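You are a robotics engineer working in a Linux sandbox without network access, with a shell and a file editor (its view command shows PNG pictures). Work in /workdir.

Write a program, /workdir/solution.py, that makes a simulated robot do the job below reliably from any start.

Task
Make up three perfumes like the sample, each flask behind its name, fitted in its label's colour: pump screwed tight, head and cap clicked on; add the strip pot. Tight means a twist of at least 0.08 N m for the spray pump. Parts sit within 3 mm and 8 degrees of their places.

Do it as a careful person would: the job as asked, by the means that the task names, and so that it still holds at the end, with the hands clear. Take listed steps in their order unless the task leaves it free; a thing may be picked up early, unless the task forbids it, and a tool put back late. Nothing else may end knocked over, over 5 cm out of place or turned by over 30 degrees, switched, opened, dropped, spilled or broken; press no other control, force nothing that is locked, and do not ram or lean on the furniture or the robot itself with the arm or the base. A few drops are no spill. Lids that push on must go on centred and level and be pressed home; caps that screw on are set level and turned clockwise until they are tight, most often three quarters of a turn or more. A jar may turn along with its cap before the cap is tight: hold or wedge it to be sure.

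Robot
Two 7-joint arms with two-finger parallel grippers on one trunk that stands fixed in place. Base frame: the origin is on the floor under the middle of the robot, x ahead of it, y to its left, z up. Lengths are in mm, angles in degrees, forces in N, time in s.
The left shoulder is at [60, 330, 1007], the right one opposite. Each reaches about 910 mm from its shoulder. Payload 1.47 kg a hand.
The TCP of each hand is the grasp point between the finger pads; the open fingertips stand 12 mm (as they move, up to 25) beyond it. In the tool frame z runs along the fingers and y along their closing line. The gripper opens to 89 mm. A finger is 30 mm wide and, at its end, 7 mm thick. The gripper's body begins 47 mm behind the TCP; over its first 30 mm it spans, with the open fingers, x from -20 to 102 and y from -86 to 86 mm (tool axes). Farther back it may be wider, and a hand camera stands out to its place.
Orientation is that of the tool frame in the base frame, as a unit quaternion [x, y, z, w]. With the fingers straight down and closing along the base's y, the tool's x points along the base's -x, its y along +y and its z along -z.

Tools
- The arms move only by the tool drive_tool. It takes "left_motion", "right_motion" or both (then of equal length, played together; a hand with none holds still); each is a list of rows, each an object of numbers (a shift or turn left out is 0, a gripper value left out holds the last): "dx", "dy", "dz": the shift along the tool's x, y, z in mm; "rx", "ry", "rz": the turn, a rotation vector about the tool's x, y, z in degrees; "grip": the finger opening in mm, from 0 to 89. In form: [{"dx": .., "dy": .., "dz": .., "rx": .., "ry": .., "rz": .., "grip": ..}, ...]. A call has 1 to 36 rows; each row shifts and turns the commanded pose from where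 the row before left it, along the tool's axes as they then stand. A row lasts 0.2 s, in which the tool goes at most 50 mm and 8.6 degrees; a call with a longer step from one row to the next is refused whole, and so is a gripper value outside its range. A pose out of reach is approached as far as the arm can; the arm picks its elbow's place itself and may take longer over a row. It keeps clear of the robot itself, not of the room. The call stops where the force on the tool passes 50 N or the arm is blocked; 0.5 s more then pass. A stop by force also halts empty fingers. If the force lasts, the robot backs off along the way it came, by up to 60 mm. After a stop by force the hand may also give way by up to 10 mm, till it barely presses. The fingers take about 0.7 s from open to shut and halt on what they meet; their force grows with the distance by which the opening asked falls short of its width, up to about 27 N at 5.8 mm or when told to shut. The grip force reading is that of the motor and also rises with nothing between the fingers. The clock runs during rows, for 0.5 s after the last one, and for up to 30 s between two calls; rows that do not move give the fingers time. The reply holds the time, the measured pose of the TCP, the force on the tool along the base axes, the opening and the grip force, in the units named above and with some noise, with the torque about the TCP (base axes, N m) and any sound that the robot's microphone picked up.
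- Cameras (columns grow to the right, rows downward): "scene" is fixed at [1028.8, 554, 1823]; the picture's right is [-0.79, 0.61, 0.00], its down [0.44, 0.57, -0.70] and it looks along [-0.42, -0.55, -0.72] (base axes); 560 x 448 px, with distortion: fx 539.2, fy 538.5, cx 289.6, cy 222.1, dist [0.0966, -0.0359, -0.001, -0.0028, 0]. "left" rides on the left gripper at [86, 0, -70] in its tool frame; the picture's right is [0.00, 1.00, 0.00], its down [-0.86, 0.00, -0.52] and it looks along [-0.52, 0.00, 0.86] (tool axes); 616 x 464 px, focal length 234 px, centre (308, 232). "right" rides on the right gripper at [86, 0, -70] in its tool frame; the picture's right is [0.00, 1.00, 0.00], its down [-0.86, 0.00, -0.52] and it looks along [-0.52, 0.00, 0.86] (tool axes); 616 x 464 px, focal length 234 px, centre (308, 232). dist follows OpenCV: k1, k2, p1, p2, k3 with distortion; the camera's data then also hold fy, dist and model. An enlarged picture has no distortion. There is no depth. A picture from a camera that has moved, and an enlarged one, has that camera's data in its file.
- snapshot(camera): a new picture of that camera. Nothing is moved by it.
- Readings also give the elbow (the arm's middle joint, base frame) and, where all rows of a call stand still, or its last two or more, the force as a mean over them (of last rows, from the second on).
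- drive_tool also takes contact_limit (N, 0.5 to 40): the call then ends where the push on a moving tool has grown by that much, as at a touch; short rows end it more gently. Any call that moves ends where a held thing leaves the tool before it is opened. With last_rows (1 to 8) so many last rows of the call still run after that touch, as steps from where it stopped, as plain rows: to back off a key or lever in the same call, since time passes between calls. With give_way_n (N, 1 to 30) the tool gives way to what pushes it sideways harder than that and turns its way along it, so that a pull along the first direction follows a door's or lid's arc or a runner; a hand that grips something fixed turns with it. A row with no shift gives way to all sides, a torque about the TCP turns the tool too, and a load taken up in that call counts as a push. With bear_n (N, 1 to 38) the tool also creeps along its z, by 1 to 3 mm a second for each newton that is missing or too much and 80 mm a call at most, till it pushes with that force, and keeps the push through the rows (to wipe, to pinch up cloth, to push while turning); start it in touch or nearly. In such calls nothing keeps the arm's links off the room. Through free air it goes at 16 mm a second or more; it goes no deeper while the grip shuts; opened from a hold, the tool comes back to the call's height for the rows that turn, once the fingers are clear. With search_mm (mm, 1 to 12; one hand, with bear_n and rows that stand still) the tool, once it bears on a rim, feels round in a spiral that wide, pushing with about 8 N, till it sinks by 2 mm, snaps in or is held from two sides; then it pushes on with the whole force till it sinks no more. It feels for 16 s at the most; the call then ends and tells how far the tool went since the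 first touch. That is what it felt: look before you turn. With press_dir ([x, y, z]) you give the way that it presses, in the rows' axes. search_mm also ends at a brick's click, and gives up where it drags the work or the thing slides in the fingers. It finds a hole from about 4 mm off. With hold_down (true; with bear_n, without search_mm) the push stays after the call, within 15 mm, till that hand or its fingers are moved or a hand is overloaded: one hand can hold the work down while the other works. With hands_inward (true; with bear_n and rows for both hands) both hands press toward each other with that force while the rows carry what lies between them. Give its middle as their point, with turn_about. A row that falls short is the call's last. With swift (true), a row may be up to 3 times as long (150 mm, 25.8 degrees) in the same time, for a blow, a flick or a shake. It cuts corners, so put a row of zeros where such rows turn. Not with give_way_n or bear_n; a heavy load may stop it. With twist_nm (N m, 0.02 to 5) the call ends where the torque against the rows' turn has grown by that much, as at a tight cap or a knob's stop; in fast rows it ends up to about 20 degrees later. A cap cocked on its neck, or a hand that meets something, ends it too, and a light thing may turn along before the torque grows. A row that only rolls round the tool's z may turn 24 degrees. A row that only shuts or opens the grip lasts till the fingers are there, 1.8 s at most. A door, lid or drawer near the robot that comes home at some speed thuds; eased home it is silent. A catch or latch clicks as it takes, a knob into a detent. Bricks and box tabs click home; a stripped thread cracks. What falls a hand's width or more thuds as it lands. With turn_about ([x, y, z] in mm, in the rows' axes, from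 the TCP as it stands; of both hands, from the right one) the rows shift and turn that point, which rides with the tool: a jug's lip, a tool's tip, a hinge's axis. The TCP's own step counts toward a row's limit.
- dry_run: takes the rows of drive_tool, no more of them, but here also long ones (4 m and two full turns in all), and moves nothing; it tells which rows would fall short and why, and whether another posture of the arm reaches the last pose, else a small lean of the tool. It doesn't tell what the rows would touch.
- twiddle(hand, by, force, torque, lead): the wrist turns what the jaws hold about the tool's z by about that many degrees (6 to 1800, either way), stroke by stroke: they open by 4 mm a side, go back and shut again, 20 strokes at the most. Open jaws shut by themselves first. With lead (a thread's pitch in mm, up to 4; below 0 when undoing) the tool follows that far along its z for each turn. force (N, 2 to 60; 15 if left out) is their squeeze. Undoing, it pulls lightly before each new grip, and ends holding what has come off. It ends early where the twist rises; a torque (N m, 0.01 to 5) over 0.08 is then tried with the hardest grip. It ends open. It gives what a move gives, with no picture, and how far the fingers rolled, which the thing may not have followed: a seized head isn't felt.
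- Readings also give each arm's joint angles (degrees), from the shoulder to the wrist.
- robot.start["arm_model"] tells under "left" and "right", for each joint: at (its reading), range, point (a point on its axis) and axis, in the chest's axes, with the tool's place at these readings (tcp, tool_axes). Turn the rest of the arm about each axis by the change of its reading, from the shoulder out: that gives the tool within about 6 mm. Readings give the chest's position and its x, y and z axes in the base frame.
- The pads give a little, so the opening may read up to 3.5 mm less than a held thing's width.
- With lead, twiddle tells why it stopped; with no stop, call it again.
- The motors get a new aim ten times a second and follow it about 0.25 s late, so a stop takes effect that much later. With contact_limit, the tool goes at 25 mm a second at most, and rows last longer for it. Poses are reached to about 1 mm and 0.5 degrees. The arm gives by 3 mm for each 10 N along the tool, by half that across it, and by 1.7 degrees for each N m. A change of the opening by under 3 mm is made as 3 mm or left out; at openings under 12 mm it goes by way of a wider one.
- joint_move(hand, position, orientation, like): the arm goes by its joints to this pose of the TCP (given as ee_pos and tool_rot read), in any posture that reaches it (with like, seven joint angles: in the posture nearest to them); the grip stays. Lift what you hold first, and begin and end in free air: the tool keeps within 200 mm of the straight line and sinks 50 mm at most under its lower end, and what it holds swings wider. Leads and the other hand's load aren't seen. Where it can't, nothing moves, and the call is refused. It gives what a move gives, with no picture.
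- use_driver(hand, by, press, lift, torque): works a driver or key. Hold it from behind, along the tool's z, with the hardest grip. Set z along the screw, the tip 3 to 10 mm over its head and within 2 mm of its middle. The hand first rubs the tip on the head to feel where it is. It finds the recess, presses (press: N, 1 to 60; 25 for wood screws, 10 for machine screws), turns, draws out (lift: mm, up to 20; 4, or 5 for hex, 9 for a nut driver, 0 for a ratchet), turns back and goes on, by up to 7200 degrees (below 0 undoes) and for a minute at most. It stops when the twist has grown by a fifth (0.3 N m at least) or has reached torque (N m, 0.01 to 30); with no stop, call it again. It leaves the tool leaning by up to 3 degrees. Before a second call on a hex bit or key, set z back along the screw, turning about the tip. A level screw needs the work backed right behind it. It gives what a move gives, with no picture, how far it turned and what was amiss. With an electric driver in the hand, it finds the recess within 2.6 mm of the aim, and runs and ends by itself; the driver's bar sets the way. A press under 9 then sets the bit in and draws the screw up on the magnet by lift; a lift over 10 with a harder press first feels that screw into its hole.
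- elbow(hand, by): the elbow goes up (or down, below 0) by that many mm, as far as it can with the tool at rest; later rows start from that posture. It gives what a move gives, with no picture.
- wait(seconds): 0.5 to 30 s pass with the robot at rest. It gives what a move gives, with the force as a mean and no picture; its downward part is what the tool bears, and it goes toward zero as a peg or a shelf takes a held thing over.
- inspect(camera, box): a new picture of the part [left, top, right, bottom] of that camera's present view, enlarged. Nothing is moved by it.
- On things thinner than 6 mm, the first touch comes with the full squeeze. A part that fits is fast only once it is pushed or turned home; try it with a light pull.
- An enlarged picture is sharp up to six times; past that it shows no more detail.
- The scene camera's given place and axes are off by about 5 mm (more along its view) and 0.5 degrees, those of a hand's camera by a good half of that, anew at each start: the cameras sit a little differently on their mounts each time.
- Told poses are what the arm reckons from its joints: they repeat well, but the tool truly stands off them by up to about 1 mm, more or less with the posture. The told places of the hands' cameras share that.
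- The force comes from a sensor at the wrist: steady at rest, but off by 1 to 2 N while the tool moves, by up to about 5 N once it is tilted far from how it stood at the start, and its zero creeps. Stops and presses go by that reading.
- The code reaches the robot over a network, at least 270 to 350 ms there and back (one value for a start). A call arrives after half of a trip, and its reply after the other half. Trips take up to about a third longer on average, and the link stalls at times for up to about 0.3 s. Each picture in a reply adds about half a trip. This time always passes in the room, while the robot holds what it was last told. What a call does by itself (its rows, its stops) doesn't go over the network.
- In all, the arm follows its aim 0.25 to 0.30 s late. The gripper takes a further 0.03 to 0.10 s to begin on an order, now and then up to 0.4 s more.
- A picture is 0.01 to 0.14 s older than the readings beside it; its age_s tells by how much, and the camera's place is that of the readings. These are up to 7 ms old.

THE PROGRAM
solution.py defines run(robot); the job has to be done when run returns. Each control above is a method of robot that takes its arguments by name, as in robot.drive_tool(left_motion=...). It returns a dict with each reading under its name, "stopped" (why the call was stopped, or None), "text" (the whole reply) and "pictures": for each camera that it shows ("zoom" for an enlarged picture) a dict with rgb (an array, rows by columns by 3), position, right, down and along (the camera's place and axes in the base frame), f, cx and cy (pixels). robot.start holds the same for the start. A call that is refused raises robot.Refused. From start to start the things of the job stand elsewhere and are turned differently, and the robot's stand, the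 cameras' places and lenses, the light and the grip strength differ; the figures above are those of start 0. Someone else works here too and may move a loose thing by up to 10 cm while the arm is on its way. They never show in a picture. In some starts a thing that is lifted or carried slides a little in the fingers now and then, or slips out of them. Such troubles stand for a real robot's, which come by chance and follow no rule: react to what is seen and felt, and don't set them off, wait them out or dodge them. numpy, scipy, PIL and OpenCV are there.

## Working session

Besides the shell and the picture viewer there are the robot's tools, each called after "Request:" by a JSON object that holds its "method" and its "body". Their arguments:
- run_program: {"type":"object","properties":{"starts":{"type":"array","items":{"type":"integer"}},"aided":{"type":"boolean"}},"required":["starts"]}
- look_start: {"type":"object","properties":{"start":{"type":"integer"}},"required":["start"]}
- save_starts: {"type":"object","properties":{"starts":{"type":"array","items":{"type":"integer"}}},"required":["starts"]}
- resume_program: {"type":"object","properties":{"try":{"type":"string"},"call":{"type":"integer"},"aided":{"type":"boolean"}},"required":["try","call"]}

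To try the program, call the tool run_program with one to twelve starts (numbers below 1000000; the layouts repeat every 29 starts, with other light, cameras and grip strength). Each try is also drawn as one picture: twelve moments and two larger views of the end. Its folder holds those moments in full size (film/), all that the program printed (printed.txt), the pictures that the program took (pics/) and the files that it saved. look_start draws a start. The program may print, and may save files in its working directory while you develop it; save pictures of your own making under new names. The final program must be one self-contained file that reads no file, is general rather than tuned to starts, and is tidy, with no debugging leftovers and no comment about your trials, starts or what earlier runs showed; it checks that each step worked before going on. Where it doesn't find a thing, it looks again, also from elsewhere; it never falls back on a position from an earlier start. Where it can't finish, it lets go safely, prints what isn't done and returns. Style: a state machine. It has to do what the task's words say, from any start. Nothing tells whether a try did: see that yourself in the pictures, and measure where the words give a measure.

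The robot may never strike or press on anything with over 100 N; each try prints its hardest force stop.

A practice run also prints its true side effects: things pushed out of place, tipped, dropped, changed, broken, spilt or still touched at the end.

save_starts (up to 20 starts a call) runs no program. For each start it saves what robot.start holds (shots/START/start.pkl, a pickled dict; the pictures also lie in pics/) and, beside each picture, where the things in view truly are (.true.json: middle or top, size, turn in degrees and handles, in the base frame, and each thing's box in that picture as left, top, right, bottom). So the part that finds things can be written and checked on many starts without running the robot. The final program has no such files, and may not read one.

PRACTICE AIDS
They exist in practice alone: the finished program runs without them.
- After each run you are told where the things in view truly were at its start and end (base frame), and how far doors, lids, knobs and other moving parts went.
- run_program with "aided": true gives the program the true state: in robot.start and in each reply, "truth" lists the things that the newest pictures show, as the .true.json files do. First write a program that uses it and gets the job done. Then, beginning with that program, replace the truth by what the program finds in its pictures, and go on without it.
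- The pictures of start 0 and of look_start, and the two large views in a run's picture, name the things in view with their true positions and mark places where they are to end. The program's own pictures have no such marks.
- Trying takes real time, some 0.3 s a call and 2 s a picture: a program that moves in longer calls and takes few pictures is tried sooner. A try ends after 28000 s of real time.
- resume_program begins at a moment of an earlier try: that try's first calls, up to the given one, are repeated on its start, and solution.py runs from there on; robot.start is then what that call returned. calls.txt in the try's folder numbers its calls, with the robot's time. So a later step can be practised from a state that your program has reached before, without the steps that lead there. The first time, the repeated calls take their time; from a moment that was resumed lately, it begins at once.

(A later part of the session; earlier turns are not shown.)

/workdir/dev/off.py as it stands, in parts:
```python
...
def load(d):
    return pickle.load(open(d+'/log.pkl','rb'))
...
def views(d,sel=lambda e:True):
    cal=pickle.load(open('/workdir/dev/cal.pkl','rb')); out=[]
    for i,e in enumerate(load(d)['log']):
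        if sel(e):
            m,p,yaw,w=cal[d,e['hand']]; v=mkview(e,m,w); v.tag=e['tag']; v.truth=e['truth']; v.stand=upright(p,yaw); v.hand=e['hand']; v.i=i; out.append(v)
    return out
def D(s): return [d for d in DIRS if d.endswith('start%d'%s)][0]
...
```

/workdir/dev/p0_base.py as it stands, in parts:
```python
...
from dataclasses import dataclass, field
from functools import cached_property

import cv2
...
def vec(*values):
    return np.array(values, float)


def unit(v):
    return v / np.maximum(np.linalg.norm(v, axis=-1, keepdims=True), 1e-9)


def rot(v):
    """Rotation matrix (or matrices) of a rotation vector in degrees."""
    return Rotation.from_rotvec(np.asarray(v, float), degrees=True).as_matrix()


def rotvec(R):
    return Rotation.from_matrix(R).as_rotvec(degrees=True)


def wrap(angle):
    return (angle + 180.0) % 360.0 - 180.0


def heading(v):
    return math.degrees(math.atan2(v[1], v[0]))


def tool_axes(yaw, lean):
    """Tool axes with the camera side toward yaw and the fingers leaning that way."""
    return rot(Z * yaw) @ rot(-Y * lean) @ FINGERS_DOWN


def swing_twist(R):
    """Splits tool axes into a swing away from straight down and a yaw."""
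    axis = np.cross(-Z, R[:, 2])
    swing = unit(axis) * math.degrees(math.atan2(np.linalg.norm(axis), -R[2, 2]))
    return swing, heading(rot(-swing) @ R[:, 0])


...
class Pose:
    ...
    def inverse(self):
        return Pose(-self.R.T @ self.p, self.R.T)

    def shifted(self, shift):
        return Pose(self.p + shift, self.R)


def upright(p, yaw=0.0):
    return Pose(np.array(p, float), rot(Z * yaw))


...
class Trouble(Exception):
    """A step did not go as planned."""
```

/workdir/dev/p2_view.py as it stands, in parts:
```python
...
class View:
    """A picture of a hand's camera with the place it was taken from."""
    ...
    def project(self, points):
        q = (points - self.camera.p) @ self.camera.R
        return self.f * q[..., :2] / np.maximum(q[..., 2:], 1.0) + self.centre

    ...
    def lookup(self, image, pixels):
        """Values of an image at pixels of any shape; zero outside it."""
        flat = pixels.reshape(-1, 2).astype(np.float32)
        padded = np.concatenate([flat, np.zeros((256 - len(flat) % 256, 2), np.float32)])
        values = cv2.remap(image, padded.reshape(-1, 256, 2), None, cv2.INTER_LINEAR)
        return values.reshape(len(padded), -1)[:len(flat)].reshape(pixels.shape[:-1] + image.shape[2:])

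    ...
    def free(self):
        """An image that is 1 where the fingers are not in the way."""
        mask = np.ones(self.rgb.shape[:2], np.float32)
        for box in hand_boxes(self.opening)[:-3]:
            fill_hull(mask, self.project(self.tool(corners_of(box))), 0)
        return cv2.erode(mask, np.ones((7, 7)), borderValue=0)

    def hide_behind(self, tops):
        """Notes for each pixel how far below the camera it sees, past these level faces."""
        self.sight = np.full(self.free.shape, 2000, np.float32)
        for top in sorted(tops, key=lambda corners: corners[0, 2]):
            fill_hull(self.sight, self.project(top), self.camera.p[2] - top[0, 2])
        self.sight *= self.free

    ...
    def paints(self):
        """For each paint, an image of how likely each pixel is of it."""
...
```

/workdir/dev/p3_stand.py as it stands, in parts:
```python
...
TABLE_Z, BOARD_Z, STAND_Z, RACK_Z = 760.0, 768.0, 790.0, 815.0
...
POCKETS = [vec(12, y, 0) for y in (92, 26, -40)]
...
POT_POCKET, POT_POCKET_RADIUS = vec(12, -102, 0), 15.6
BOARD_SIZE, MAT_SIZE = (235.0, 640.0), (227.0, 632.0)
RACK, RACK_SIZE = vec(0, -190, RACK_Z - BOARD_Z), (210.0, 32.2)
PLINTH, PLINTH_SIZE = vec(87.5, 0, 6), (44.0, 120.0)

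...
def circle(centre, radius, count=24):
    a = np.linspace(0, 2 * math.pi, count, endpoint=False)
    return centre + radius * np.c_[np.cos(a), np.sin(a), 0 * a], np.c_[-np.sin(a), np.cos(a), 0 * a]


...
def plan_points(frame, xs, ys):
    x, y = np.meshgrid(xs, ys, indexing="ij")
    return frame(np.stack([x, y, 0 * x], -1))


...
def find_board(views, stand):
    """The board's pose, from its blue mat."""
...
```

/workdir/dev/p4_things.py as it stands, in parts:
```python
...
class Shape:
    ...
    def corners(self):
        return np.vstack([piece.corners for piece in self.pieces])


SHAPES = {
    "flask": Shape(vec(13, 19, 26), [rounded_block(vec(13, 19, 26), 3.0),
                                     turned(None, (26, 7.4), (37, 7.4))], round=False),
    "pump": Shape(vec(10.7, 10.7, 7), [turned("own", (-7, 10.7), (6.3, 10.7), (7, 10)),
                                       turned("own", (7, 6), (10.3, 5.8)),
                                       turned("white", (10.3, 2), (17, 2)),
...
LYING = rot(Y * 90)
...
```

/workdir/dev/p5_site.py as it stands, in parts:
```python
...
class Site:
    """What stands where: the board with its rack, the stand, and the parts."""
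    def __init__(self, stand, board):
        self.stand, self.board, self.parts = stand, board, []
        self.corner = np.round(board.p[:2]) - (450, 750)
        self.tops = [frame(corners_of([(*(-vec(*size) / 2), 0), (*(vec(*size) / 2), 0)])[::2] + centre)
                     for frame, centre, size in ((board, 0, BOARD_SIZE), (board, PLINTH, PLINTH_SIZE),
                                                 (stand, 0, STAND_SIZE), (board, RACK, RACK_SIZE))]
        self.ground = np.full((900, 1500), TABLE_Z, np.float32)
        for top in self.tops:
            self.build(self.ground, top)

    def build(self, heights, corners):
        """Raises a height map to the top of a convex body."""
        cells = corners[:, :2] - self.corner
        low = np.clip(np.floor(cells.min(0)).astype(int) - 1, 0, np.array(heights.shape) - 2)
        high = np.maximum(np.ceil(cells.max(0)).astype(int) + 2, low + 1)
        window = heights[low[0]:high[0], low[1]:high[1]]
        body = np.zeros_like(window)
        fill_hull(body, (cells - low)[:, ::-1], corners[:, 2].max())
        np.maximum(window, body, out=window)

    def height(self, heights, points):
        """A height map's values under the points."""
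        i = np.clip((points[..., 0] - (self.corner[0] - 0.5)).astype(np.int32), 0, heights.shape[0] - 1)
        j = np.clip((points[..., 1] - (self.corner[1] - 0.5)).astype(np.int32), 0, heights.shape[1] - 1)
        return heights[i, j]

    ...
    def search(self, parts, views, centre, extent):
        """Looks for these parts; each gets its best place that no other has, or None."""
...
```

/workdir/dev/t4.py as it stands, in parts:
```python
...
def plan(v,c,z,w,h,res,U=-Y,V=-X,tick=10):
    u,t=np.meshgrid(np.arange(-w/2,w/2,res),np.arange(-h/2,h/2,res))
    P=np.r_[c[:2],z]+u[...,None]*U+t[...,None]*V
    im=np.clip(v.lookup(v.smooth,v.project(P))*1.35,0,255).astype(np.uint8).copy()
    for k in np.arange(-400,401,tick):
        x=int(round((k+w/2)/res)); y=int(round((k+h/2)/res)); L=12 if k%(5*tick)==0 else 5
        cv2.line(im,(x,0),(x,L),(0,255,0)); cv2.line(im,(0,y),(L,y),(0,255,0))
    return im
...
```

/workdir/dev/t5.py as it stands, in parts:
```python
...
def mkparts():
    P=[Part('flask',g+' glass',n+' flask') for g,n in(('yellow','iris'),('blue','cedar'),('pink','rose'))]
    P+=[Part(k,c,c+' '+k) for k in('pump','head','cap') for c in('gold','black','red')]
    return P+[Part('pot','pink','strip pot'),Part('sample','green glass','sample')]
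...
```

```bash
cd /workdir/dev; cat > p1_arm.py <<'E'

# ---------------------------------------------------------------- the arms

CAMERA = Pose(vec(86, 0, -70), np.array([[0, -0.856, -0.517], [1, 0, 0], [0, -0.517, 0.856]]))
SHOULDERS = {"left": vec(60, 330, 1007), "right": vec(60, -330, 1007)}
UPPER_ARM, FOREARM, WRIST_OFFSET, HAND_LENGTH = 297.7, 351.2, 76.0, 247.0
OPEN = 88.0


def fingertip(opening):
    """How far the fingertips stand beyond the TCP; they swing on 55 mm links."""
    return math.sqrt(55.0 ** 2 - (opening / 2 - 9.0) ** 2) - 29.9


def hand_boxes(opening):
    """The fingers, the knuckles and the body of the hand as boxes in the tool frame."""
    half, tip = opening / 2, fingertip(opening)

    def pair(*boxes):
        return [np.array(box, float) * (1, side, 1) for box in boxes for side in (1, -1)]

    fingers = pair(((-15.5, half, tip - 10), (15.5, half + 7, tip)),
                   ((-15.5, half, tip - 44), (15.5, half + 13, tip - 10)))
    knuckles = pair(((-16, half - 4, tip - 56), (16, half + 22, tip - 44)),
                    ((-16, half - 12, tip - 66), (16, half + 38, tip - 54)),
                    ((-10, 40, tip - 100), (10, max(half + 44, 60), tip - 64)))
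    body = np.array([((-24, -52, -75), (24, 52, -47)), ((-38, -52, -190), (38, 52, -75)),
                     ((-64, -20, -122), (-38, 20, -76)), ((38, -17, -100), (107, 17, -58)),
                     ((-55, -55, -300), (55, 55, -190))], float)
    return fingers, knuckles, list(body)


@lru_cache(maxsize=None)
def hand_points(opening):
    """Points on the fingers' edges, and on the surface of the rest of the hand."""
    def sampled(boxes, spacing, faces):
        points = []
        for low, high in boxes:
            axes = [np.linspace(a, b, math.ceil(abs(b - a) / spacing) + 1) for a, b in zip(low, high)]
            grid = np.array(list(itertools.product(*axes)))
            points.append(grid[((grid == low) | (grid == high)).sum(1) >= faces])
        return np.vstack(points).astype(np.float32)

    fingers, knuckles, body = hand_boxes(opening)
    return sampled(fingers, 6, 2), np.vstack([sampled(knuckles, 17, 2), sampled(body, 27, 1)])


class Arm:
    """One arm with its gripper and camera."""

    def __init__(self, robot, name, readings):
        self.robot, self.name, self.readings = robot, name, readings
        self.shoulder = SHOULDERS[name]
        self.side = np.sign(self.shoulder[1])
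        self.mount, self.white = np.zeros(6), np.full(3, 170.0)
        self.bias = np.zeros(3)
        self.aim = self.pose
        model = robot.start["arm_model"][name]
        self.roll_sign = -np.sign(np.dot(model["axis"][6], np.array(model["tool_axes"])[2]))

    def read(self, what):
        return np.array(self.readings[f"{self.name}_{what}"], float)

    @property
    def pose(self):
        return Pose(self.read("ee_pos"), Rotation.from_quat(self.read("tool_rot")).as_matrix())

    @property
    def opening(self):
        return float(self.read("opening"))

    # -- what the arm can do

    def bearing(self, pose):
        """Direction from the shoulder to the wrist."""
        return heading(pose.p - HAND_LENGTH * pose.R[:, 2] - self.shoulder)

    def roll(self, pose):
        """How far the camera side is turned from the arm's own direction."""
        return wrap(swing_twist(pose.R)[1] - self.bearing(pose))

    def strain(self, p, R):
        """For TCP poses, a cost that grows toward the end of the reach and the wrist's limits."""
        along = R[..., 2]
        flange = p - HAND_LENGTH * along - self.shoulder
        forearm = unit(flange)
        for _ in range(3):
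            aside = unit(forearm - dot(forearm, along)[..., None] * along)
            line = flange - WRIST_OFFSET * aside
            span, level = np.linalg.norm(line, axis=-1), unit(np.cross(Z, line))
            cosine = (span ** 2 + FOREARM ** 2 - UPPER_ARM ** 2) / (2 * span * FOREARM)
            dip = np.arccos(np.minimum(cosine, 1.0))[..., None] + math.radians(12.7)
            forearm = np.cos(dip) * unit(line) + np.sin(dip) * np.cross(level, unit(line))
        slack = UPPER_ARM + FOREARM - span
        swivel = abs(np.degrees(np.arctan2(dot(along, level), dot(along, np.cross(level, forearm)))))
        bend, roll = angle_between(forearm, along), angle_between(aside, R[..., 0])
        excess = ((45 - slack) / 12, (28 - bend) / 12, (swivel - 60) / 30, (roll - 90) / 40)
        cost = sum(np.maximum(e, 0) ** 2 for e in excess)
        return np.where((slack < 10) | (span < 250) | (roll > 155) | (swivel > 140), np.inf, cost)

    # -- paths

    def between(self, a, b, step, turn=8.4, roll=None):
        """Poses from a to b, turning the way that the last joint allows."""
        (swing_a, yaw_a), (swing_b, _) = swing_twist(a.R), swing_twist(b.R)
        roll_a = self.roll(a) if roll is None else roll + wrap(self.roll(a) - roll)
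        spin = self.roll(b) - roll_a + wrap(self.bearing(b) - self.bearing(a))
        sweep = math.hypot(spin, np.linalg.norm(swing_b - swing_a)) * 1.05
        count = max(1, math.ceil(np.linalg.norm(b.p - a.p) / step), math.ceil(sweep / turn))
        while True:
            poses = [Pose(a.p + t * (b.p - a.p),
                          rot(swing_a + t * (swing_b - swing_a)) @ tool_axes(yaw_a + t * spin, 0))
                     for t in np.arange(count + 1) / count]
            if all(np.linalg.norm(rotvec(u.R.T @ v.R)) <= turn for u, v in zip(poses, poses[1:])):
                return poses[1:]
            count += 1

    def route(self, goals, step, turn=8.4):
        """Poses from the present aim through the goals."""
        joints = self.read("joint angles")
        roll = self.roll_sign * (joints[6] + joints[4] * math.cos(math.radians(joints[5])))
        poses = [self.aim]
        for goal in goals:
            poses += self.between(poses[-1], goal, step, turn, roll if len(poses) == 1 else None)
        return poses[1:]

    def rows(self, poses):
        steps = [a.inverse() @ b for a, b in zip([self.aim] + poses, poses)]
        names = ("dx", "dy", "dz", "rx", "ry", "rz")
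        return [dict(zip(names, map(float, np.r_[s.p, rotvec(s.R)]))) for s in steps]

    def can_follow(self, goals):
        rows = self.rows(self.route(goals, step=300.0, turn=30.0))
        try:
            return "every row is in reach" in self.robot.dry_run(**{f"{self.name}_motion": rows})["text"]
        except self.robot.Refused:
            return False

    # -- moving

    def drive(self, rows, **options):
        self.readings.update(self.robot.drive_tool(**{f"{self.name}_motion": rows}, **options))
        return self.readings["stopped"]

    def follow(self, poses, opening=None, **options):
        """Drives through the poses; returns why the arm was stopped, if it was."""
        for first in range(0, len(poses), 36):
            part = poses[first:first + 36]
            rows = self.rows(part)
            if opening is not None:
                rows[0]["grip"] = float(opening)
            stopped = self.drive(rows, **options)
            astray = np.linalg.norm(self.pose.p - part[-1].p) > 2.5 or self.pose.turn_to(part[-1]) > 1.2
            self.aim = self.pose if stopped or astray else part[-1]
            if stopped:
                return stopped
        return None

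    def go(self, *goals, step=35.0, opening=None):
        """Moves through free air, with a pause at each corner, and checks that the hand got there."""
        poses = []
        for pose in self.route(goals, step):
            poses += [pose] * (1 + any(np.allclose(pose.p, goal.p) for goal in goals[:-1]))
        stopped = self.follow(poses, opening)
        if not stopped and self.aim is not poses[-1] and np.linalg.norm(self.pose.p - goals[-1].p) < 30:
            stopped = self.follow(self.route(goals[-1:], step))
        if stopped:
            raise Trouble(f"the {self.name} hand was stopped: {stopped}")
        if np.linalg.norm(self.pose.p - goals[-1].p) > 4 or self.pose.turn_to(goals[-1]) > 3:
            raise Trouble(f"the {self.name} hand fell short of its goal")

    def feel(self, goal, limit, step=2.5):
        """Moves toward the goal till the hand meets something; tells if it did."""
        stopped = self.follow(self.route([goal], step), contact_limit=limit)
        if stopped and "force" not in stopped:
            raise Trouble(f"the {self.name} hand was stopped: {stopped}")
        return bool(stopped)

    def grip(self, opening):
        self.drive([{"grip": float(opening)}])
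        return self.opening

    # -- looking

    def picture(self, centre, zoom):
        """An enlarged picture around a pixel of the camera's view."""
        half = vec(308, 232) / zoom
        centre = np.clip(centre, half, vec(616, 464) - half)
        box = [int(round(v)) for v in np.r_[centre - half, centre + half]]
        reply = self.robot.inspect(camera=self.name, box=box)
        return View(reply["pictures"]["zoom"], self.pose, self.opening, self.mount, self.white)

    def look_at(self, point, radius):
        """A picture that shows a ball of that radius around the point."""
        q = (self.pose @ CAMERA).inverse()(point)
        zoom = np.clip(q[2] ** 2 / (radius * np.linalg.norm(q)), 1.05, 6)
        return self.picture(vec(308, 232) + 234 * q[:2] / q[2], zoom)


def viewpoint(point, distance, yaw, lean, above=0.0):
    """The TCP pose that shows the point this many degrees above the picture's middle."""
    R = tool_axes(yaw, lean)
    sight = CAMERA.R @ unit(vec(0, -math.tan(math.radians(above)), 1))
    return Pose(point - R @ (CAMERA.p + distance * sight), R)

E
python3 - <<'E'
s=open('p0_base.py').read()
s=s.replace("from functools import cached_property\n","from enum import Enum, auto\nfrom functools import cached_property, lru_cache\n")
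s=s.replace('''def rot(v):''','''def dot(a, b):
    return (a * b).sum(-1)


def angle_between(a, b):
    return np.degrees(np.arccos(np.clip(dot(a, b), -1, 1)))


def rot(v):''')
s=s.replace('''        return Pose(self.p + shift, self.R)
''','''        return Pose(self.p + shift, self.R)

    def turn_to(self, other):
        return np.linalg.norm(rotvec(self.R.T @ other.R))
''')
open('p0_base.py','w').write(s)
s=open('p2_view.py').read()
s=s.replace("        for box in hand_boxes(self.opening)[:-3]:\n","        fingers, knuckles, body = hand_boxes(self.opening)\n        for box in fingers + knuckles + body[:1]:\n")
open('p2_view.py','w').write(s)
s=open('p4_things.py').read()
s+='''    def hollowness(self, views, pose, end):
        """How uneven an end face looks in the view that faces it best; None if none does."""
        face = pose(Z * end * self.shape.half[2])
        facing = [end * unit(view.camera.p - face) @ pose.R[:, 2] for view in views]
        if max(facing) < 0.25:
            return None
        view = views[np.argmax(facing)]
        rings = [circle(Z * end * self.shape.half[2], share * self.shape.half[0])[0] for share in (0.1, 0.3, 0.5, 0.72)]
        return view.lookup(view.tones, view.project(pose(np.vstack(rings))))[:, 2].std()

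'''
open('p4_things.py','w').write(s)
E
cat > p6_plan.py <<'E'

# ---------------------------------------------------------------- planning

FINGER_PLAY = 4.0


@dataclass
class Grasps:
    """Ways to hold a part with the same tool axes (in the part's frame): TCP places and their costs."""
    R: np.ndarray
    width: float
    places: np.ndarray
    costs: np.ndarray


@lru_cache(maxsize=None)
def grasps_of(kind):
    """All the ways to hold a kind of part."""
    shape, ways = SHAPES[kind], []
    half = shape.half
    for turn, width in [(0, 2 * half[1])] + [(90, 2 * half[0])] * (not shape.round):
        tip = fingertip(width)
        middles = np.array([(x, 0, tip - depth) for x in range(-15, 16, 3) for depth in range(-15, 28, 2)])
        for lean in range(-170, 181, 10):
            R = rot(Z * turn) @ tool_axes(0, lean)
            line = middles[:, None] + np.linspace(-half[2], half[2], 21)[:, None] * R[2]
            on_pad = (abs(line[..., 0]) < 13.5) & (line[..., 2] < tip - 1.5) & (line[..., 2] > tip - 36)
            share = on_pad.mean(1) * half[2] / min(half[2], 11.0)
            offset = np.hypot(middles[:, 0], middles[:, 2] - (tip - 8))
            good = (share > 0.5) & (middles[:, 2] + (shape.corners @ R)[:, 2].min() > -27)
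            costs = 5 * np.maximum(1 - share, 0) + 0.04 * abs(middles[:, 0]) + 0.03 * offset + 0.02 * (38 - width) * (turn > 0)
            if good.any():
                ways.append(Grasps(R, width, -middles[good] @ R.T, costs[good]))
    if kind in ("pump", "cap"):
        # A lying one can also be pinched by its ends; a pump above its tube and stem.
        width, middle, short = (17.3, 1.65, 4.4) if kind == "pump" else (2 * half[2], 0.0, -5.0)
        across = np.arange(-12.0, 13, 3)
        places = np.c_[0 * across - fingertip(width) - short, across, 0 * across + middle]
        for side in (1, -1):
            ways.append(Grasps(np.array([side * Y, side * Z, X]).T, width, places, 4 + 0.1 * abs(across)))
    return ways


class Room:
    """Height maps of all that a hand has to keep clear of, leaving out one part."""

    def __init__(self, site, without=None):
        self.site = site
        self.heights = site.ground.copy()
        for part in site.parts:
            if part is not without and part.pose is not None:
                for piece in part.shape.pieces:
                    site.build(self.heights, part.pose(piece.corners))
        self.tight = cv2.dilate(self.heights, cv2.getStructuringElement(cv2.MORPH_ELLIPSE, (5, 5))) + 1.4
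        self.wide = cv2.dilate(self.heights, cv2.getStructuringElement(cv2.MORPH_ELLIPSE, (17, 17))) + 4.0
        self.wary = np.maximum(self.wide, site.clutter)

    def depth(self, heights, places, points):
        """For each place of the TCP, how deep the points about it lie under a map."""
        points = points[points[:, 2] + places[:, 2].min() < TABLE_Z + 130]
        spots = places.astype(np.float32)[:, None] + points
        return (self.site.height(heights, spots) - spots[..., 2]).max(1, initial=-100)

    def risk(self, places, R, opening):
        """For each place of the TCP, a cost of the hand's nearness to things; inf where it hits one."""
        fingers, rest = (points @ R.T.astype(np.float32) for points in hand_points(round(opening)))
        risk = np.where(self.depth(self.tight, places, fingers) > 0, np.inf, 0.0)
        free = np.isfinite(risk)
        if free.any():
            places = places[free]
            risk[free] = (np.where(self.depth(self.wide, places, rest) > 0, np.inf, 0.0)
                          + np.clip(self.depth(self.wide, places, fingers), 0, 7) * 0.3
                          + np.clip(self.depth(self.wary, places, rest) + 12, 0, 70) * 0.08)
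        return risk

    def level(self, poses, opening, load):
        """The lowest height of the TCP at which hand and load pass over everything in these poses."""
        points = np.vstack([*hand_points(round(opening)), load])
        return max(pose.p[2] + self.depth(self.wary, pose.p[None], points @ pose.R.T)[0] for pose in poses) + 10


@dataclass
class Plan:
    """How an arm takes a part from one pose to another; the poses are the part's."""
    cost: float
    arm: Arm
    grasp: Pose
    width: float
    start: Pose
    goal: Pose
    final: bool

    @property
    def opening(self):
        return self.width + 2 * FINGER_PLAY


def equivalents(part, pose):
    """The poses that look the same as this one."""
    if not part.shape.round:
        spins = (0, 180)
    elif abs(pose.R[2, 2]) > 0.7:
        spins = range(0, 360, 15)
    else:
        level = math.degrees(math.atan2(-pose.R[2, 1], -pose.R[2, 0]))
        spins = [level + side + roll for side in (0, 180) for roll in (0, -12, 12, -24, 24)]
    return [pose @ upright(np.zeros(3), spin) for spin in spins]


def access(room, arm, part, pose, ways, lean_cost=0.4):
    """For each set of grasps, the cost of each at this pose and the equivalent pose that gives it."""
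    poses, result = equivalents(part, pose), []
    turns = np.array([p.R for p in poses])
    for grasps in ways:
        Rs = turns @ grasps.R
        lean, slant = angle_between(Rs[..., 2], -Z), abs(Rs[:, 2, 1])
        places = pose.p + grasps.places @ turns.transpose(0, 2, 1)
        base = arm.strain(places.mean(1), Rs) + lean_cost * (lean / 30) ** 2 + 10 * slant
        base[(lean > 91) | (slant > 0.45)] = np.inf
        costs = np.full(places.shape[:2], np.inf)
        for k in np.argsort(base):
            if base[k] < min(20, costs.min() + 2):
                costs[k] = base[k] + room.risk(places[k], Rs[k], grasps.width + 2 * FINGER_PLAY)
        result.append((costs.min(0), [poses[k] for k in costs.argmin(0)]))
    return result


def combine(arm, ways, picks, puts, final):
    """The best plan for each set of grasps that serves at both ends."""
    plans = []
    for grasps, (pick_costs, starts), (put_costs, goals) in zip(ways, picks, puts):
        costs = grasps.costs + pick_costs + put_costs
        k = costs.argmin()
        if np.isfinite(costs[k]):
            plans.append(Plan(costs[k], arm, Pose(grasps.places[k], grasps.R), grasps.width, starts[k], goals[k], final))
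    return plans


def resting_places(room, part, near, count=3):
    """Poses in which the part can be put down for a while, with room for the hand around it."""
    site, half = room.site, part.shape.half
    flat = (room.heights < BOARD_Z + 1) & (site.clutter <= TABLE_Z)
    flat &= cv2.morphologyEx(site.ground, cv2.MORPH_GRADIENT, np.ones((3, 3))) == 0
    space = cv2.distanceTransform(flat.astype(np.uint8), cv2.DIST_L2, 3)
    spots = plan_points(site.board, np.arange(-65, 90, 10.0), np.arange(-420, 421, 10.0)).reshape(-1, 3)
    low, high = part.shape.corners[:, 2].min(), part.shape.corners[:, 2].max()
    clear = site.height(space, spots) - math.hypot((high - low) / 2, half[0])
    merit = np.where(clear > 3, np.minimum(clear, 35) - 0.04 * np.linalg.norm(spots - near, axis=1) - 0.06 * spots[:, 0], -np.inf)
    poses = []
    for _ in range(count):
        if np.isfinite(merit.max()):
            spot = vec(*spots[merit.argmax(), :2], site.height(site.ground, spots[merit.argmax()]))
            merit[np.linalg.norm(spots - spot, axis=1) < 110] = -np.inf
            if part.kind != "pump":
                poses += [upright(spot + Z * half[2], yaw) for yaw in ((0,) if part.shape.round else (0, 45, 90, 135))]
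            if part.kind != "flask":
                lying = [Pose(spot + Z * half[0], rot(Z * yaw) @ LYING) for yaw in range(0, 360, 30)]
                poses += [pose.shifted(-pose.R[:, 2] * (high + low) / 2) for pose in lying]
    if part.kind == "pump":
        holes = site.board(RACK + RACK_HOLES)
        poses += [upright(hole + Z * half[2]) for hole in holes if site.height(room.wide, hole) < RACK_Z + 6]
    return poses


def plan_moves(room, arms, part, target):
    """Plans that bring the part to the target, at once or by way of a resting place; best first."""
    ways = grasps_of(part.kind)
    lean_cost = {"head": 1.5, "cap": 0.8}.get(part.kind, 0.4)
    picks = {arm: access(room, arm, part, part.pose, ways) for arm in arms}
    puts = {arm: access(room, arm, part, target, ways, lean_cost) for arm in arms}
    plans = [plan for arm in arms for plan in combine(arm, ways, picks[arm], puts[arm], True)]
    if min([plan.cost for plan in plans], default=np.inf) > 11:
        for rest in resting_places(room, part, (part.pose.p + target.p) / 2):
            there = {arm: access(room, arm, part, rest, ways) for arm in arms}
            onward = [plan.cost for arm in arms for plan in combine(arm, ways, there[arm], puts[arm], True)]
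            first = [plan for arm in arms for plan in combine(arm, ways, picks[arm], there[arm], False)]
            if onward and first:
                plans.append(min(first, key=lambda plan: plan.cost))
                plans[-1].cost += min(onward) + 1
    return sorted(plans, key=lambda plan: plan.cost)


def plan_aside(room, arms, part, away_from):
    """Plans that move the part to a resting place away from a point; best first."""
    ways, plans = grasps_of(part.kind), []
    picks = {arm: access(room, arm, part, part.pose, ways) for arm in arms}
    for rest in resting_places(room, part, part.pose.p, 4):
        if np.linalg.norm(rest.p - away_from) > 90 and (rest.R[2, 2] > 0.7 or not part.standing):
            plans += [plan for arm in arms for plan in combine(arm, ways, picks[arm], access(room, arm, part, rest, ways), False)]
    return sorted(plans, key=lambda plan: plan.cost)


def plan_stroke(room, arms, pump):
    """The arm, its first pose and the sweep of a clockwise stroke about the pump's axis."""
    options = []
    for arm, lean in itertools.product(arms, (0, 8, 16, 24, 32)):
        R, width = tool_axes(0, lean), 2 * pump.shape.half[0]
        corner = R @ vec(-15.5 if lean else 0, 0, fingertip(width))
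        tip = R @ vec(-lean / 5, 0, fingertip(width) - 8)
        place = vec(-tip[0], 0, -corner[2] - pump.shape.half[2] + 2.2)
        poses = [upright(pump.pose.p, -spin) @ Pose(place, R) for spin in range(0, 360, 15)]
        costs = np.array([arm.strain(p.p, p.R) + room.risk(p.p[None], p.R, width + 2 * FINGER_PLAY)[0] for p in poses])
        for first, steps in itertools.product(range(24), (4, 6, 8, 10)):
            cost = np.roll(costs, -first)[:steps + 1].max() + lean / 8 - steps / 5
            if np.isfinite(cost):
                options.append((cost, arm, poses[first], 15 * steps))
    return [option[1:] for option in sorted(options, key=lambda option: option[0])]


def plan_look(room, arm, point, sight, distance=225.0):
    """TCP poses that show the point from about the direction of sight; best first."""
    inward = unit((arm.shoulder - point) * (1, 1, 0))
    options = []
    for yaw, lean in itertools.product(range(-90, 91, 30), range(0, 51, 10)):
        R = tool_axes(heading(-inward) + yaw, lean)
        for give in (0, 0.2, 0.4, 0.7):
            direction = unit(sight + give * inward)
            right, down, along = -direction @ R @ CAMERA.R
            if abs(right) < 0.7 * along and -0.75 * along < down < 0.1 * along:
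                pose = Pose(point + distance * direction - R @ CAMERA.p, R)
                cost = arm.strain(pose.p, R) + 8 * give + 3 * (1 - along) + arm.aim.turn_to(pose) / 90
                options.append((cost + room.risk(pose.p[None], R, arm.opening)[0], pose))
    return [pose for cost, pose in sorted(options, key=lambda option: option[0]) if np.isfinite(cost)]

E
python3 - <<'E'
s=open('p3_stand.py').read()
s=s.replace("PLINTH, PLINTH_SIZE","RACK_HOLES = np.outer((-68, 0, 68), X)\nPLINTH, PLINTH_SIZE",1)
open('p3_stand.py','w').write(s)
s=open('p5_site.py').read()
s=s.replace('''            self.build(self.ground, top)

''','''            self.build(self.ground, top)
        self.clutter = np.full_like(self.ground, TABLE_Z)

    def note_clutter(self, views):
        """Takes all beside and behind the board for tall, unless the views show bare table there."""
        points = plan_points(Pose(vec(*self.corner, TABLE_Z)), *(np.arange(0, n, 3.0) for n in self.ground.shape))
        bare = np.max([view.lookup(view.paints["white"] * view.free, view.project(points)) for view in views], 0) > 0.6
        local = self.board.inverse()(points)
        beside = (local[..., 0] > BOARD_SIZE[0] / 2 + 8) | (abs(local[..., 1]) > BOARD_SIZE[1] / 2 + 8)
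        unknown = beside & ~bare & (local[..., 0] > -BOARD_SIZE[0] / 2)
        unknown = cv2.morphologyEx(unknown.astype(np.uint8), cv2.MORPH_OPEN, np.ones((3, 3)))
        unknown = cv2.resize(cv2.dilate(unknown, np.ones((7, 7))), self.ground.shape[::-1], interpolation=cv2.INTER_NEAREST)
        self.clutter = np.float32(TABLE_Z) + np.float32(110) * unknown

''',1)
open('p5_site.py','w').write(s)
E
cat > t8.py <<'E'
from t5 import *
class FakeRobot: start=pickle.load(open('/workdir/shots/0/start.pkl','rb'))
arms=[Arm(FakeRobot,n,dict(FakeRobot.start)) for n in('left','right')]
def getsite(s):
    f='/tmp/site%d.pkl'%s
    allv=views(D(s)); vs=[v for v in allv if v.tag=='survey']
    for v in vs: v.hide_behind([])
    stand=Pose((vs[0].stand.p+vs[-1].stand.p)/2,vs[0].stand.R)
    site=Site(stand,find_board(vs,stand)); site.parts=mkparts()
    for v in vs: v.hide_behind(site.tops)
    if os.path.exists(f):
        for p,q in zip(site.parts,pickle.load(open(f,'rb'))): p.pose=Pose(*q)
    else:
        site.search(site.parts,vs,site.board.p+[50,0,0],(190,470)); pickle.dump([(p.pose.p,p.pose.R) for p in site.parts],open(f,'wb'))
    site.note_clutter(vs); return site
def desc(pl):
    a,b=pl.start@pl.grasp,pl.goal@pl.grasp; f=lambda h:'%d/%d'%(angle_between(h.R[:,2],-Z),pl.arm.roll(h))
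    return '%s%.1f %s>%s%s%s'%(pl.arm.name[0],pl.cost,f(a),f(b),'' if pl.final else ' REST',' AX' if abs(pl.grasp.R[2,1])>.9 else '')
if __name__=='__main__':
  for s in map(int,sys.argv[1:]):
    site=getsite(s); o=[]; t0=time.time()
    for i,p in enumerate(site.parts[:13]):
        z=dict(flask=12,pump=51.3,head=62,cap=57,pot=11)[p.kind]
        T=site.stand@upright((POT_POCKET if p.kind=='pot' else POCKETS[i%3])+Z*z)
        for rep in range(3):
            room=Room(site,p); pl=plan_moves(room,arms,p,T)
            o.append('%s%s:%s'%(p.kind[:2],'' if p.standing else 'L',desc(pl[0]) if pl else 'NONE'))
            if not pl or pl[0].final: break
            p.pose=pl[0].goal
        p.pose=T
        if p.kind=='pump':
            p.pose=T.shifted(-6*Z); st=plan_stroke(Room(site,p),arms,p); o.append('[%s %d %d]'%(st[0][0].name[0],angle_between(st[0][1].R[:,2],-Z),st[0][2]) if st else '[NONE]')
    print(s,'t%.0f'%(time.time()-t0),' | '.join(o))
E
(python3 t8.py 30 35 49 52 55 37 4 > /tmp/a.txt 2>&1 &  python3 t8.py 39 48 50 41 54 45 > /tmp/b.txt 2>&1; wait); cat /tmp/a.txt /tmp/b.txt
```

```text
30 t9 fl:l0.3 0/38>0/-68 | fl:l0.3 9/-8>10/29 | fl:l0.3 10/26>10/34 | pu:r5.0 20/4>20/-39 | [l 0 150] | puL:r16.1 24/53>0/-82 REST AX | puL:r8.1 10/6>80/-83 | [l 0 150] | pu:r3.4 0/79>0/-25 | [r 0 150] | he:r4.8 9/68>10/-5 | he:r4.2 10/-96>10/-32 | he:r2.5 0/58>0/-25 | ca:l1.3 0/5>0/-53 | ca:l1.3 0/-32>0/-47 | caL:l5.7 39/50>50/62 | po:r1.7 0/26>0/39
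35 t14 fl:l0.0 0/33>0/27 | fl:l0.3 0/87>0/-56 | fl:r0.2 0/-34>0/-23 | pu:r3.4 0/38>0/-34 | [l 0 150] | puL:r16.6 12/61>12/-77 REST AX | puL:l8.2 10/-93>80/87 | [l 0 150] | puL:r15.3 12/79>12/-77 REST AX | puL:l7.1 10/-93>80/90 | [r 0 150] | he:r2.6 0/73>0/-34 | he:r2.6 0/-62>0/-29 | he:r2.5 0/74>0/-23 | ca:l1.3 0/25>0/-47 | ca:l1.3 0/85>0/-41 | ca:l1.6 9/-52>9/-39 | po:r1.7 0/17>0/42
49 t10 fl:l0.1 0/23>0/19 | fl:l0.3 0/78>0/-64 | fl:l0.2 0/19>0/30 | pu:r4.3 10/-6>9/4 | [l 0 150] | pu:l3.4 0/-75>0/25 | [l 0 150] | puL:r16.3 24/-91>0/-58 REST AX | puL:r8.4 10/28>80/-86 | [l 0 150] | he:r4.5 10/64>9/4 | he:r2.9 0/74>0/-36 | he:r2.5 0/44>0/-32 | ca:l1.3 0/31>0/19 | caL:l8.4 29/28>59/77 | caL:l6.4 39/108>50/79 | po:r4.5 40/119>39/-100
52 t10 fl:l0.1 0/37>0/31 | fl:l0.2 0/-81>0/36 | fl:r0.2 0/-74>0/-19 | puL:r17.6 0/69>0/-8 REST AX | puL:r7.0 10/-93>80/-99 | [l 0 150] | pu:r3.4 0/50>0/-25 | [r 0 150] | pu:r3.4 0/-47>0/-19 | [r 0 150] | he:r2.6 0/-63>0/-30 | he:r2.6 0/-76>0/-25 | he:r2.5 0/68>0/-19 | ca:l1.3 0/29>0/31 | caL:l5.6 60/-108>29/-101 | ca:r1.5 10/61>9/43 | poL:r9.6 40/-60>50/98
55 t11 fl:l0.0 0/33>0/27 | fl:l0.3 0/86>0/-56 | fl:r0.2 0/-35>0/-23 | pu:r3.4 0/5>0/-34 | [l 0 150] | puL:l16.6 12/-30>0/-9 REST AX | puL:l8.2 10/-93>80/86 | [l 0 150] | pu:r3.4 0/-68>0/-23 | [r 0 150] | he:r2.6 0/85>0/-34 | he:r2.6 0/-73>0/-29 | he:r2.6 0/100>0/-23 | ca:l1.3 0/25>0/-47 | ca:l1.3 0/-63>0/-41 | caL:l5.7 39/99>50/85 | po:r1.7 0/17>0/41
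37 t10 fl:l0.1 0/28>0/21 | fl:l0.3 9/30>9/29 | fl:l0.3 9/0>9/34 | pu:r5.0 20/19>20/-39 | [l 0 150] | pu:r4.3 10/-62>9/14 | [l 0 150] | pu:r3.4 0/-84>0/-26 | [r 0 150] | he:r4.8 19/58>20/-39 | he:r3.8 10/72>9/-32 | he:r2.5 0/-89>0/-26 | ca:l1.3 0/28>0/21 | ca:l1.3 0/-73>0/27 | caL:l7.2 29/10>59/80 | poL:r12.8 12/95>0/66 REST | poL:r4.4 40/-94>50/87
4 t10 fl:l0.1 0/33>0/27 | fl:l0.2 0/-61>0/33 | fl:l0.3 9/-81>10/40 | pu:r3.4 0/21>0/-34 | [l 0 150] | pu:r3.4 0/4>0/-29 | [l 0 150] | puL:r17.5 24/-79>0/-76 REST AX | puL:r9.5 10/12>80/-79 | [r 0 150] | he:r2.6 0/-76>0/-34 | he:r2.6 0/-62>0/-29 | he:r2.5 0/55>0/-23 | ca:l1.3 0/25>0/-47 | caL:l8.0 29/38>59/83 | ca:l1.5 9/-53>10/-55 | po:r1.8 9/-61>10/13
39 t8 fl:l0.2 0/-85>0/23 | fl:l0.3 0/82>0/-60 | fl:l0.2 0/24>0/34 | pu:r4.3 10/17>9/-40 | [l 0 150] | pu:r3.4 0/-1>0/-33 | [l 0 150] | pu:r3.4 0/3>0/-28 | [l 0 150] | he:r3.9 10/65>9/-39 | he:r2.6 0/85>0/-33 | he:r2.5 0/71>0/-28 | caL:l6.8 29/-40>59/76 | ca:l1.3 0/-49>0/29 | ca:l1.3 0/-38>0/34 | poL:r9.5 40/-71>50/87
48 t10 fl:l0.0 0/31>0/25 | fl:l0.3 9/-3>10/32 | fl:r0.3 9/-10>10/-23 | pu:r4.3 10/39>10/-18 | [l 0 150] | pu:r3.4 0/-24>0/-27 | [r 0 150] | pu:r3.4 0/19>0/-22 | [r 0 150] | he:r3.9 9/-82>10/-33 | he:r2.6 0/62>0/-27 | he:r2.5 0/-85>0/-22 | ca:l1.4 10/26>10/59 | ca:l1.4 10/-52>10/64 | caL:l6.6 39/119>50/81 | poL:r12.4 29/-12>29/23 REST | poL:l3.9 39/61>50/68
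50 t11 fl:l0.1 0/22>0/23 | fl:l0.3 0/82>0/-60 | fl:l0.2 0/84>0/34 | pu:r4.3 10/36>9/-40 | [l 0 150] | pu:r3.4 0/-28>0/-33 | [l 0 150] | pu:r3.4 0/28>0/-28 | [l 0 150] | he:r3.9 10/-71>9/-39 | he:r2.9 0/54>0/-33 | he:r2.5 0/72>0/-28 | ca:l1.3 0/20>0/23 | caL:l6.3 40/48>50/78 | caL:l5.9 39/29>50/65 | poL:r11.3 19/-18>19/16 REST | poL:l4.3 39/56>50/69
41 t6 fl:l0.0 0/27>0/21 | fl:l0.3 9/-8>9/29 | fl:l0.3 10/25>9/34 | pu:r5.0 10/-45>9/-5 | [l 0 150] | pu:r4.3 10/31>9/0 | [l 0 150] | pu:r3.4 0/-77>0/-25 | [r 0 150] | he:r4.8 9/85>9/-5 | he:r3.8 9/74>9/-32 | he:r2.5 0/60>0/-25 | caL:l8.9 20/-93>70/74 | ca:l1.3 0/-7>0/27 | caL:l7.0 29/8>59/81 | po:r1.7 0/71>0/39
54 t7 fl:l0.2 0/-61>0/21 | fl:l0.3 9/-8>9/28 | fl:l0.3 10/24>9/33 | pu:r5.0 20/5>20/-39 | [l 0 150] | pu:r4.2 10/0>9/31 | [l 0 150] | pu:r3.4 0/-1>0/-26 | [r 0 150] | he:r4.8 20/57>20/-39 | he:r3.8 10/-68>9/-32 | he:r2.5 0/62>0/-26 | ca:l1.3 0/5>0/21 | ca:l1.3 0/67>0/27 | ca:l1.5 9/41>9/-30 | po:r1.8 9/-38>9/9
45 t6 fl:l0.2 9/68>10/31 | fl:l0.5 9/0>10/36 | fl:r0.3 0/-29>0/-17 | pu:r3.5 0/-77>0/-28 | [r 0 150] | pu:r3.4 0/-65>0/-23 | [r 0 150] | pu:r3.4 0/44>0/-17 | [r 0 150] | he:r2.7 0/63>0/-28 | he:r2.6 0/61>0/-23 | he:r2.5 0/66>0/-17 | ca:l1.4 10/31>10/-63 | caL:l10.0 9/19>80/85 | caL:l8.0 30/11>59/70 | po:r1.7 0/65>0/-87
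```

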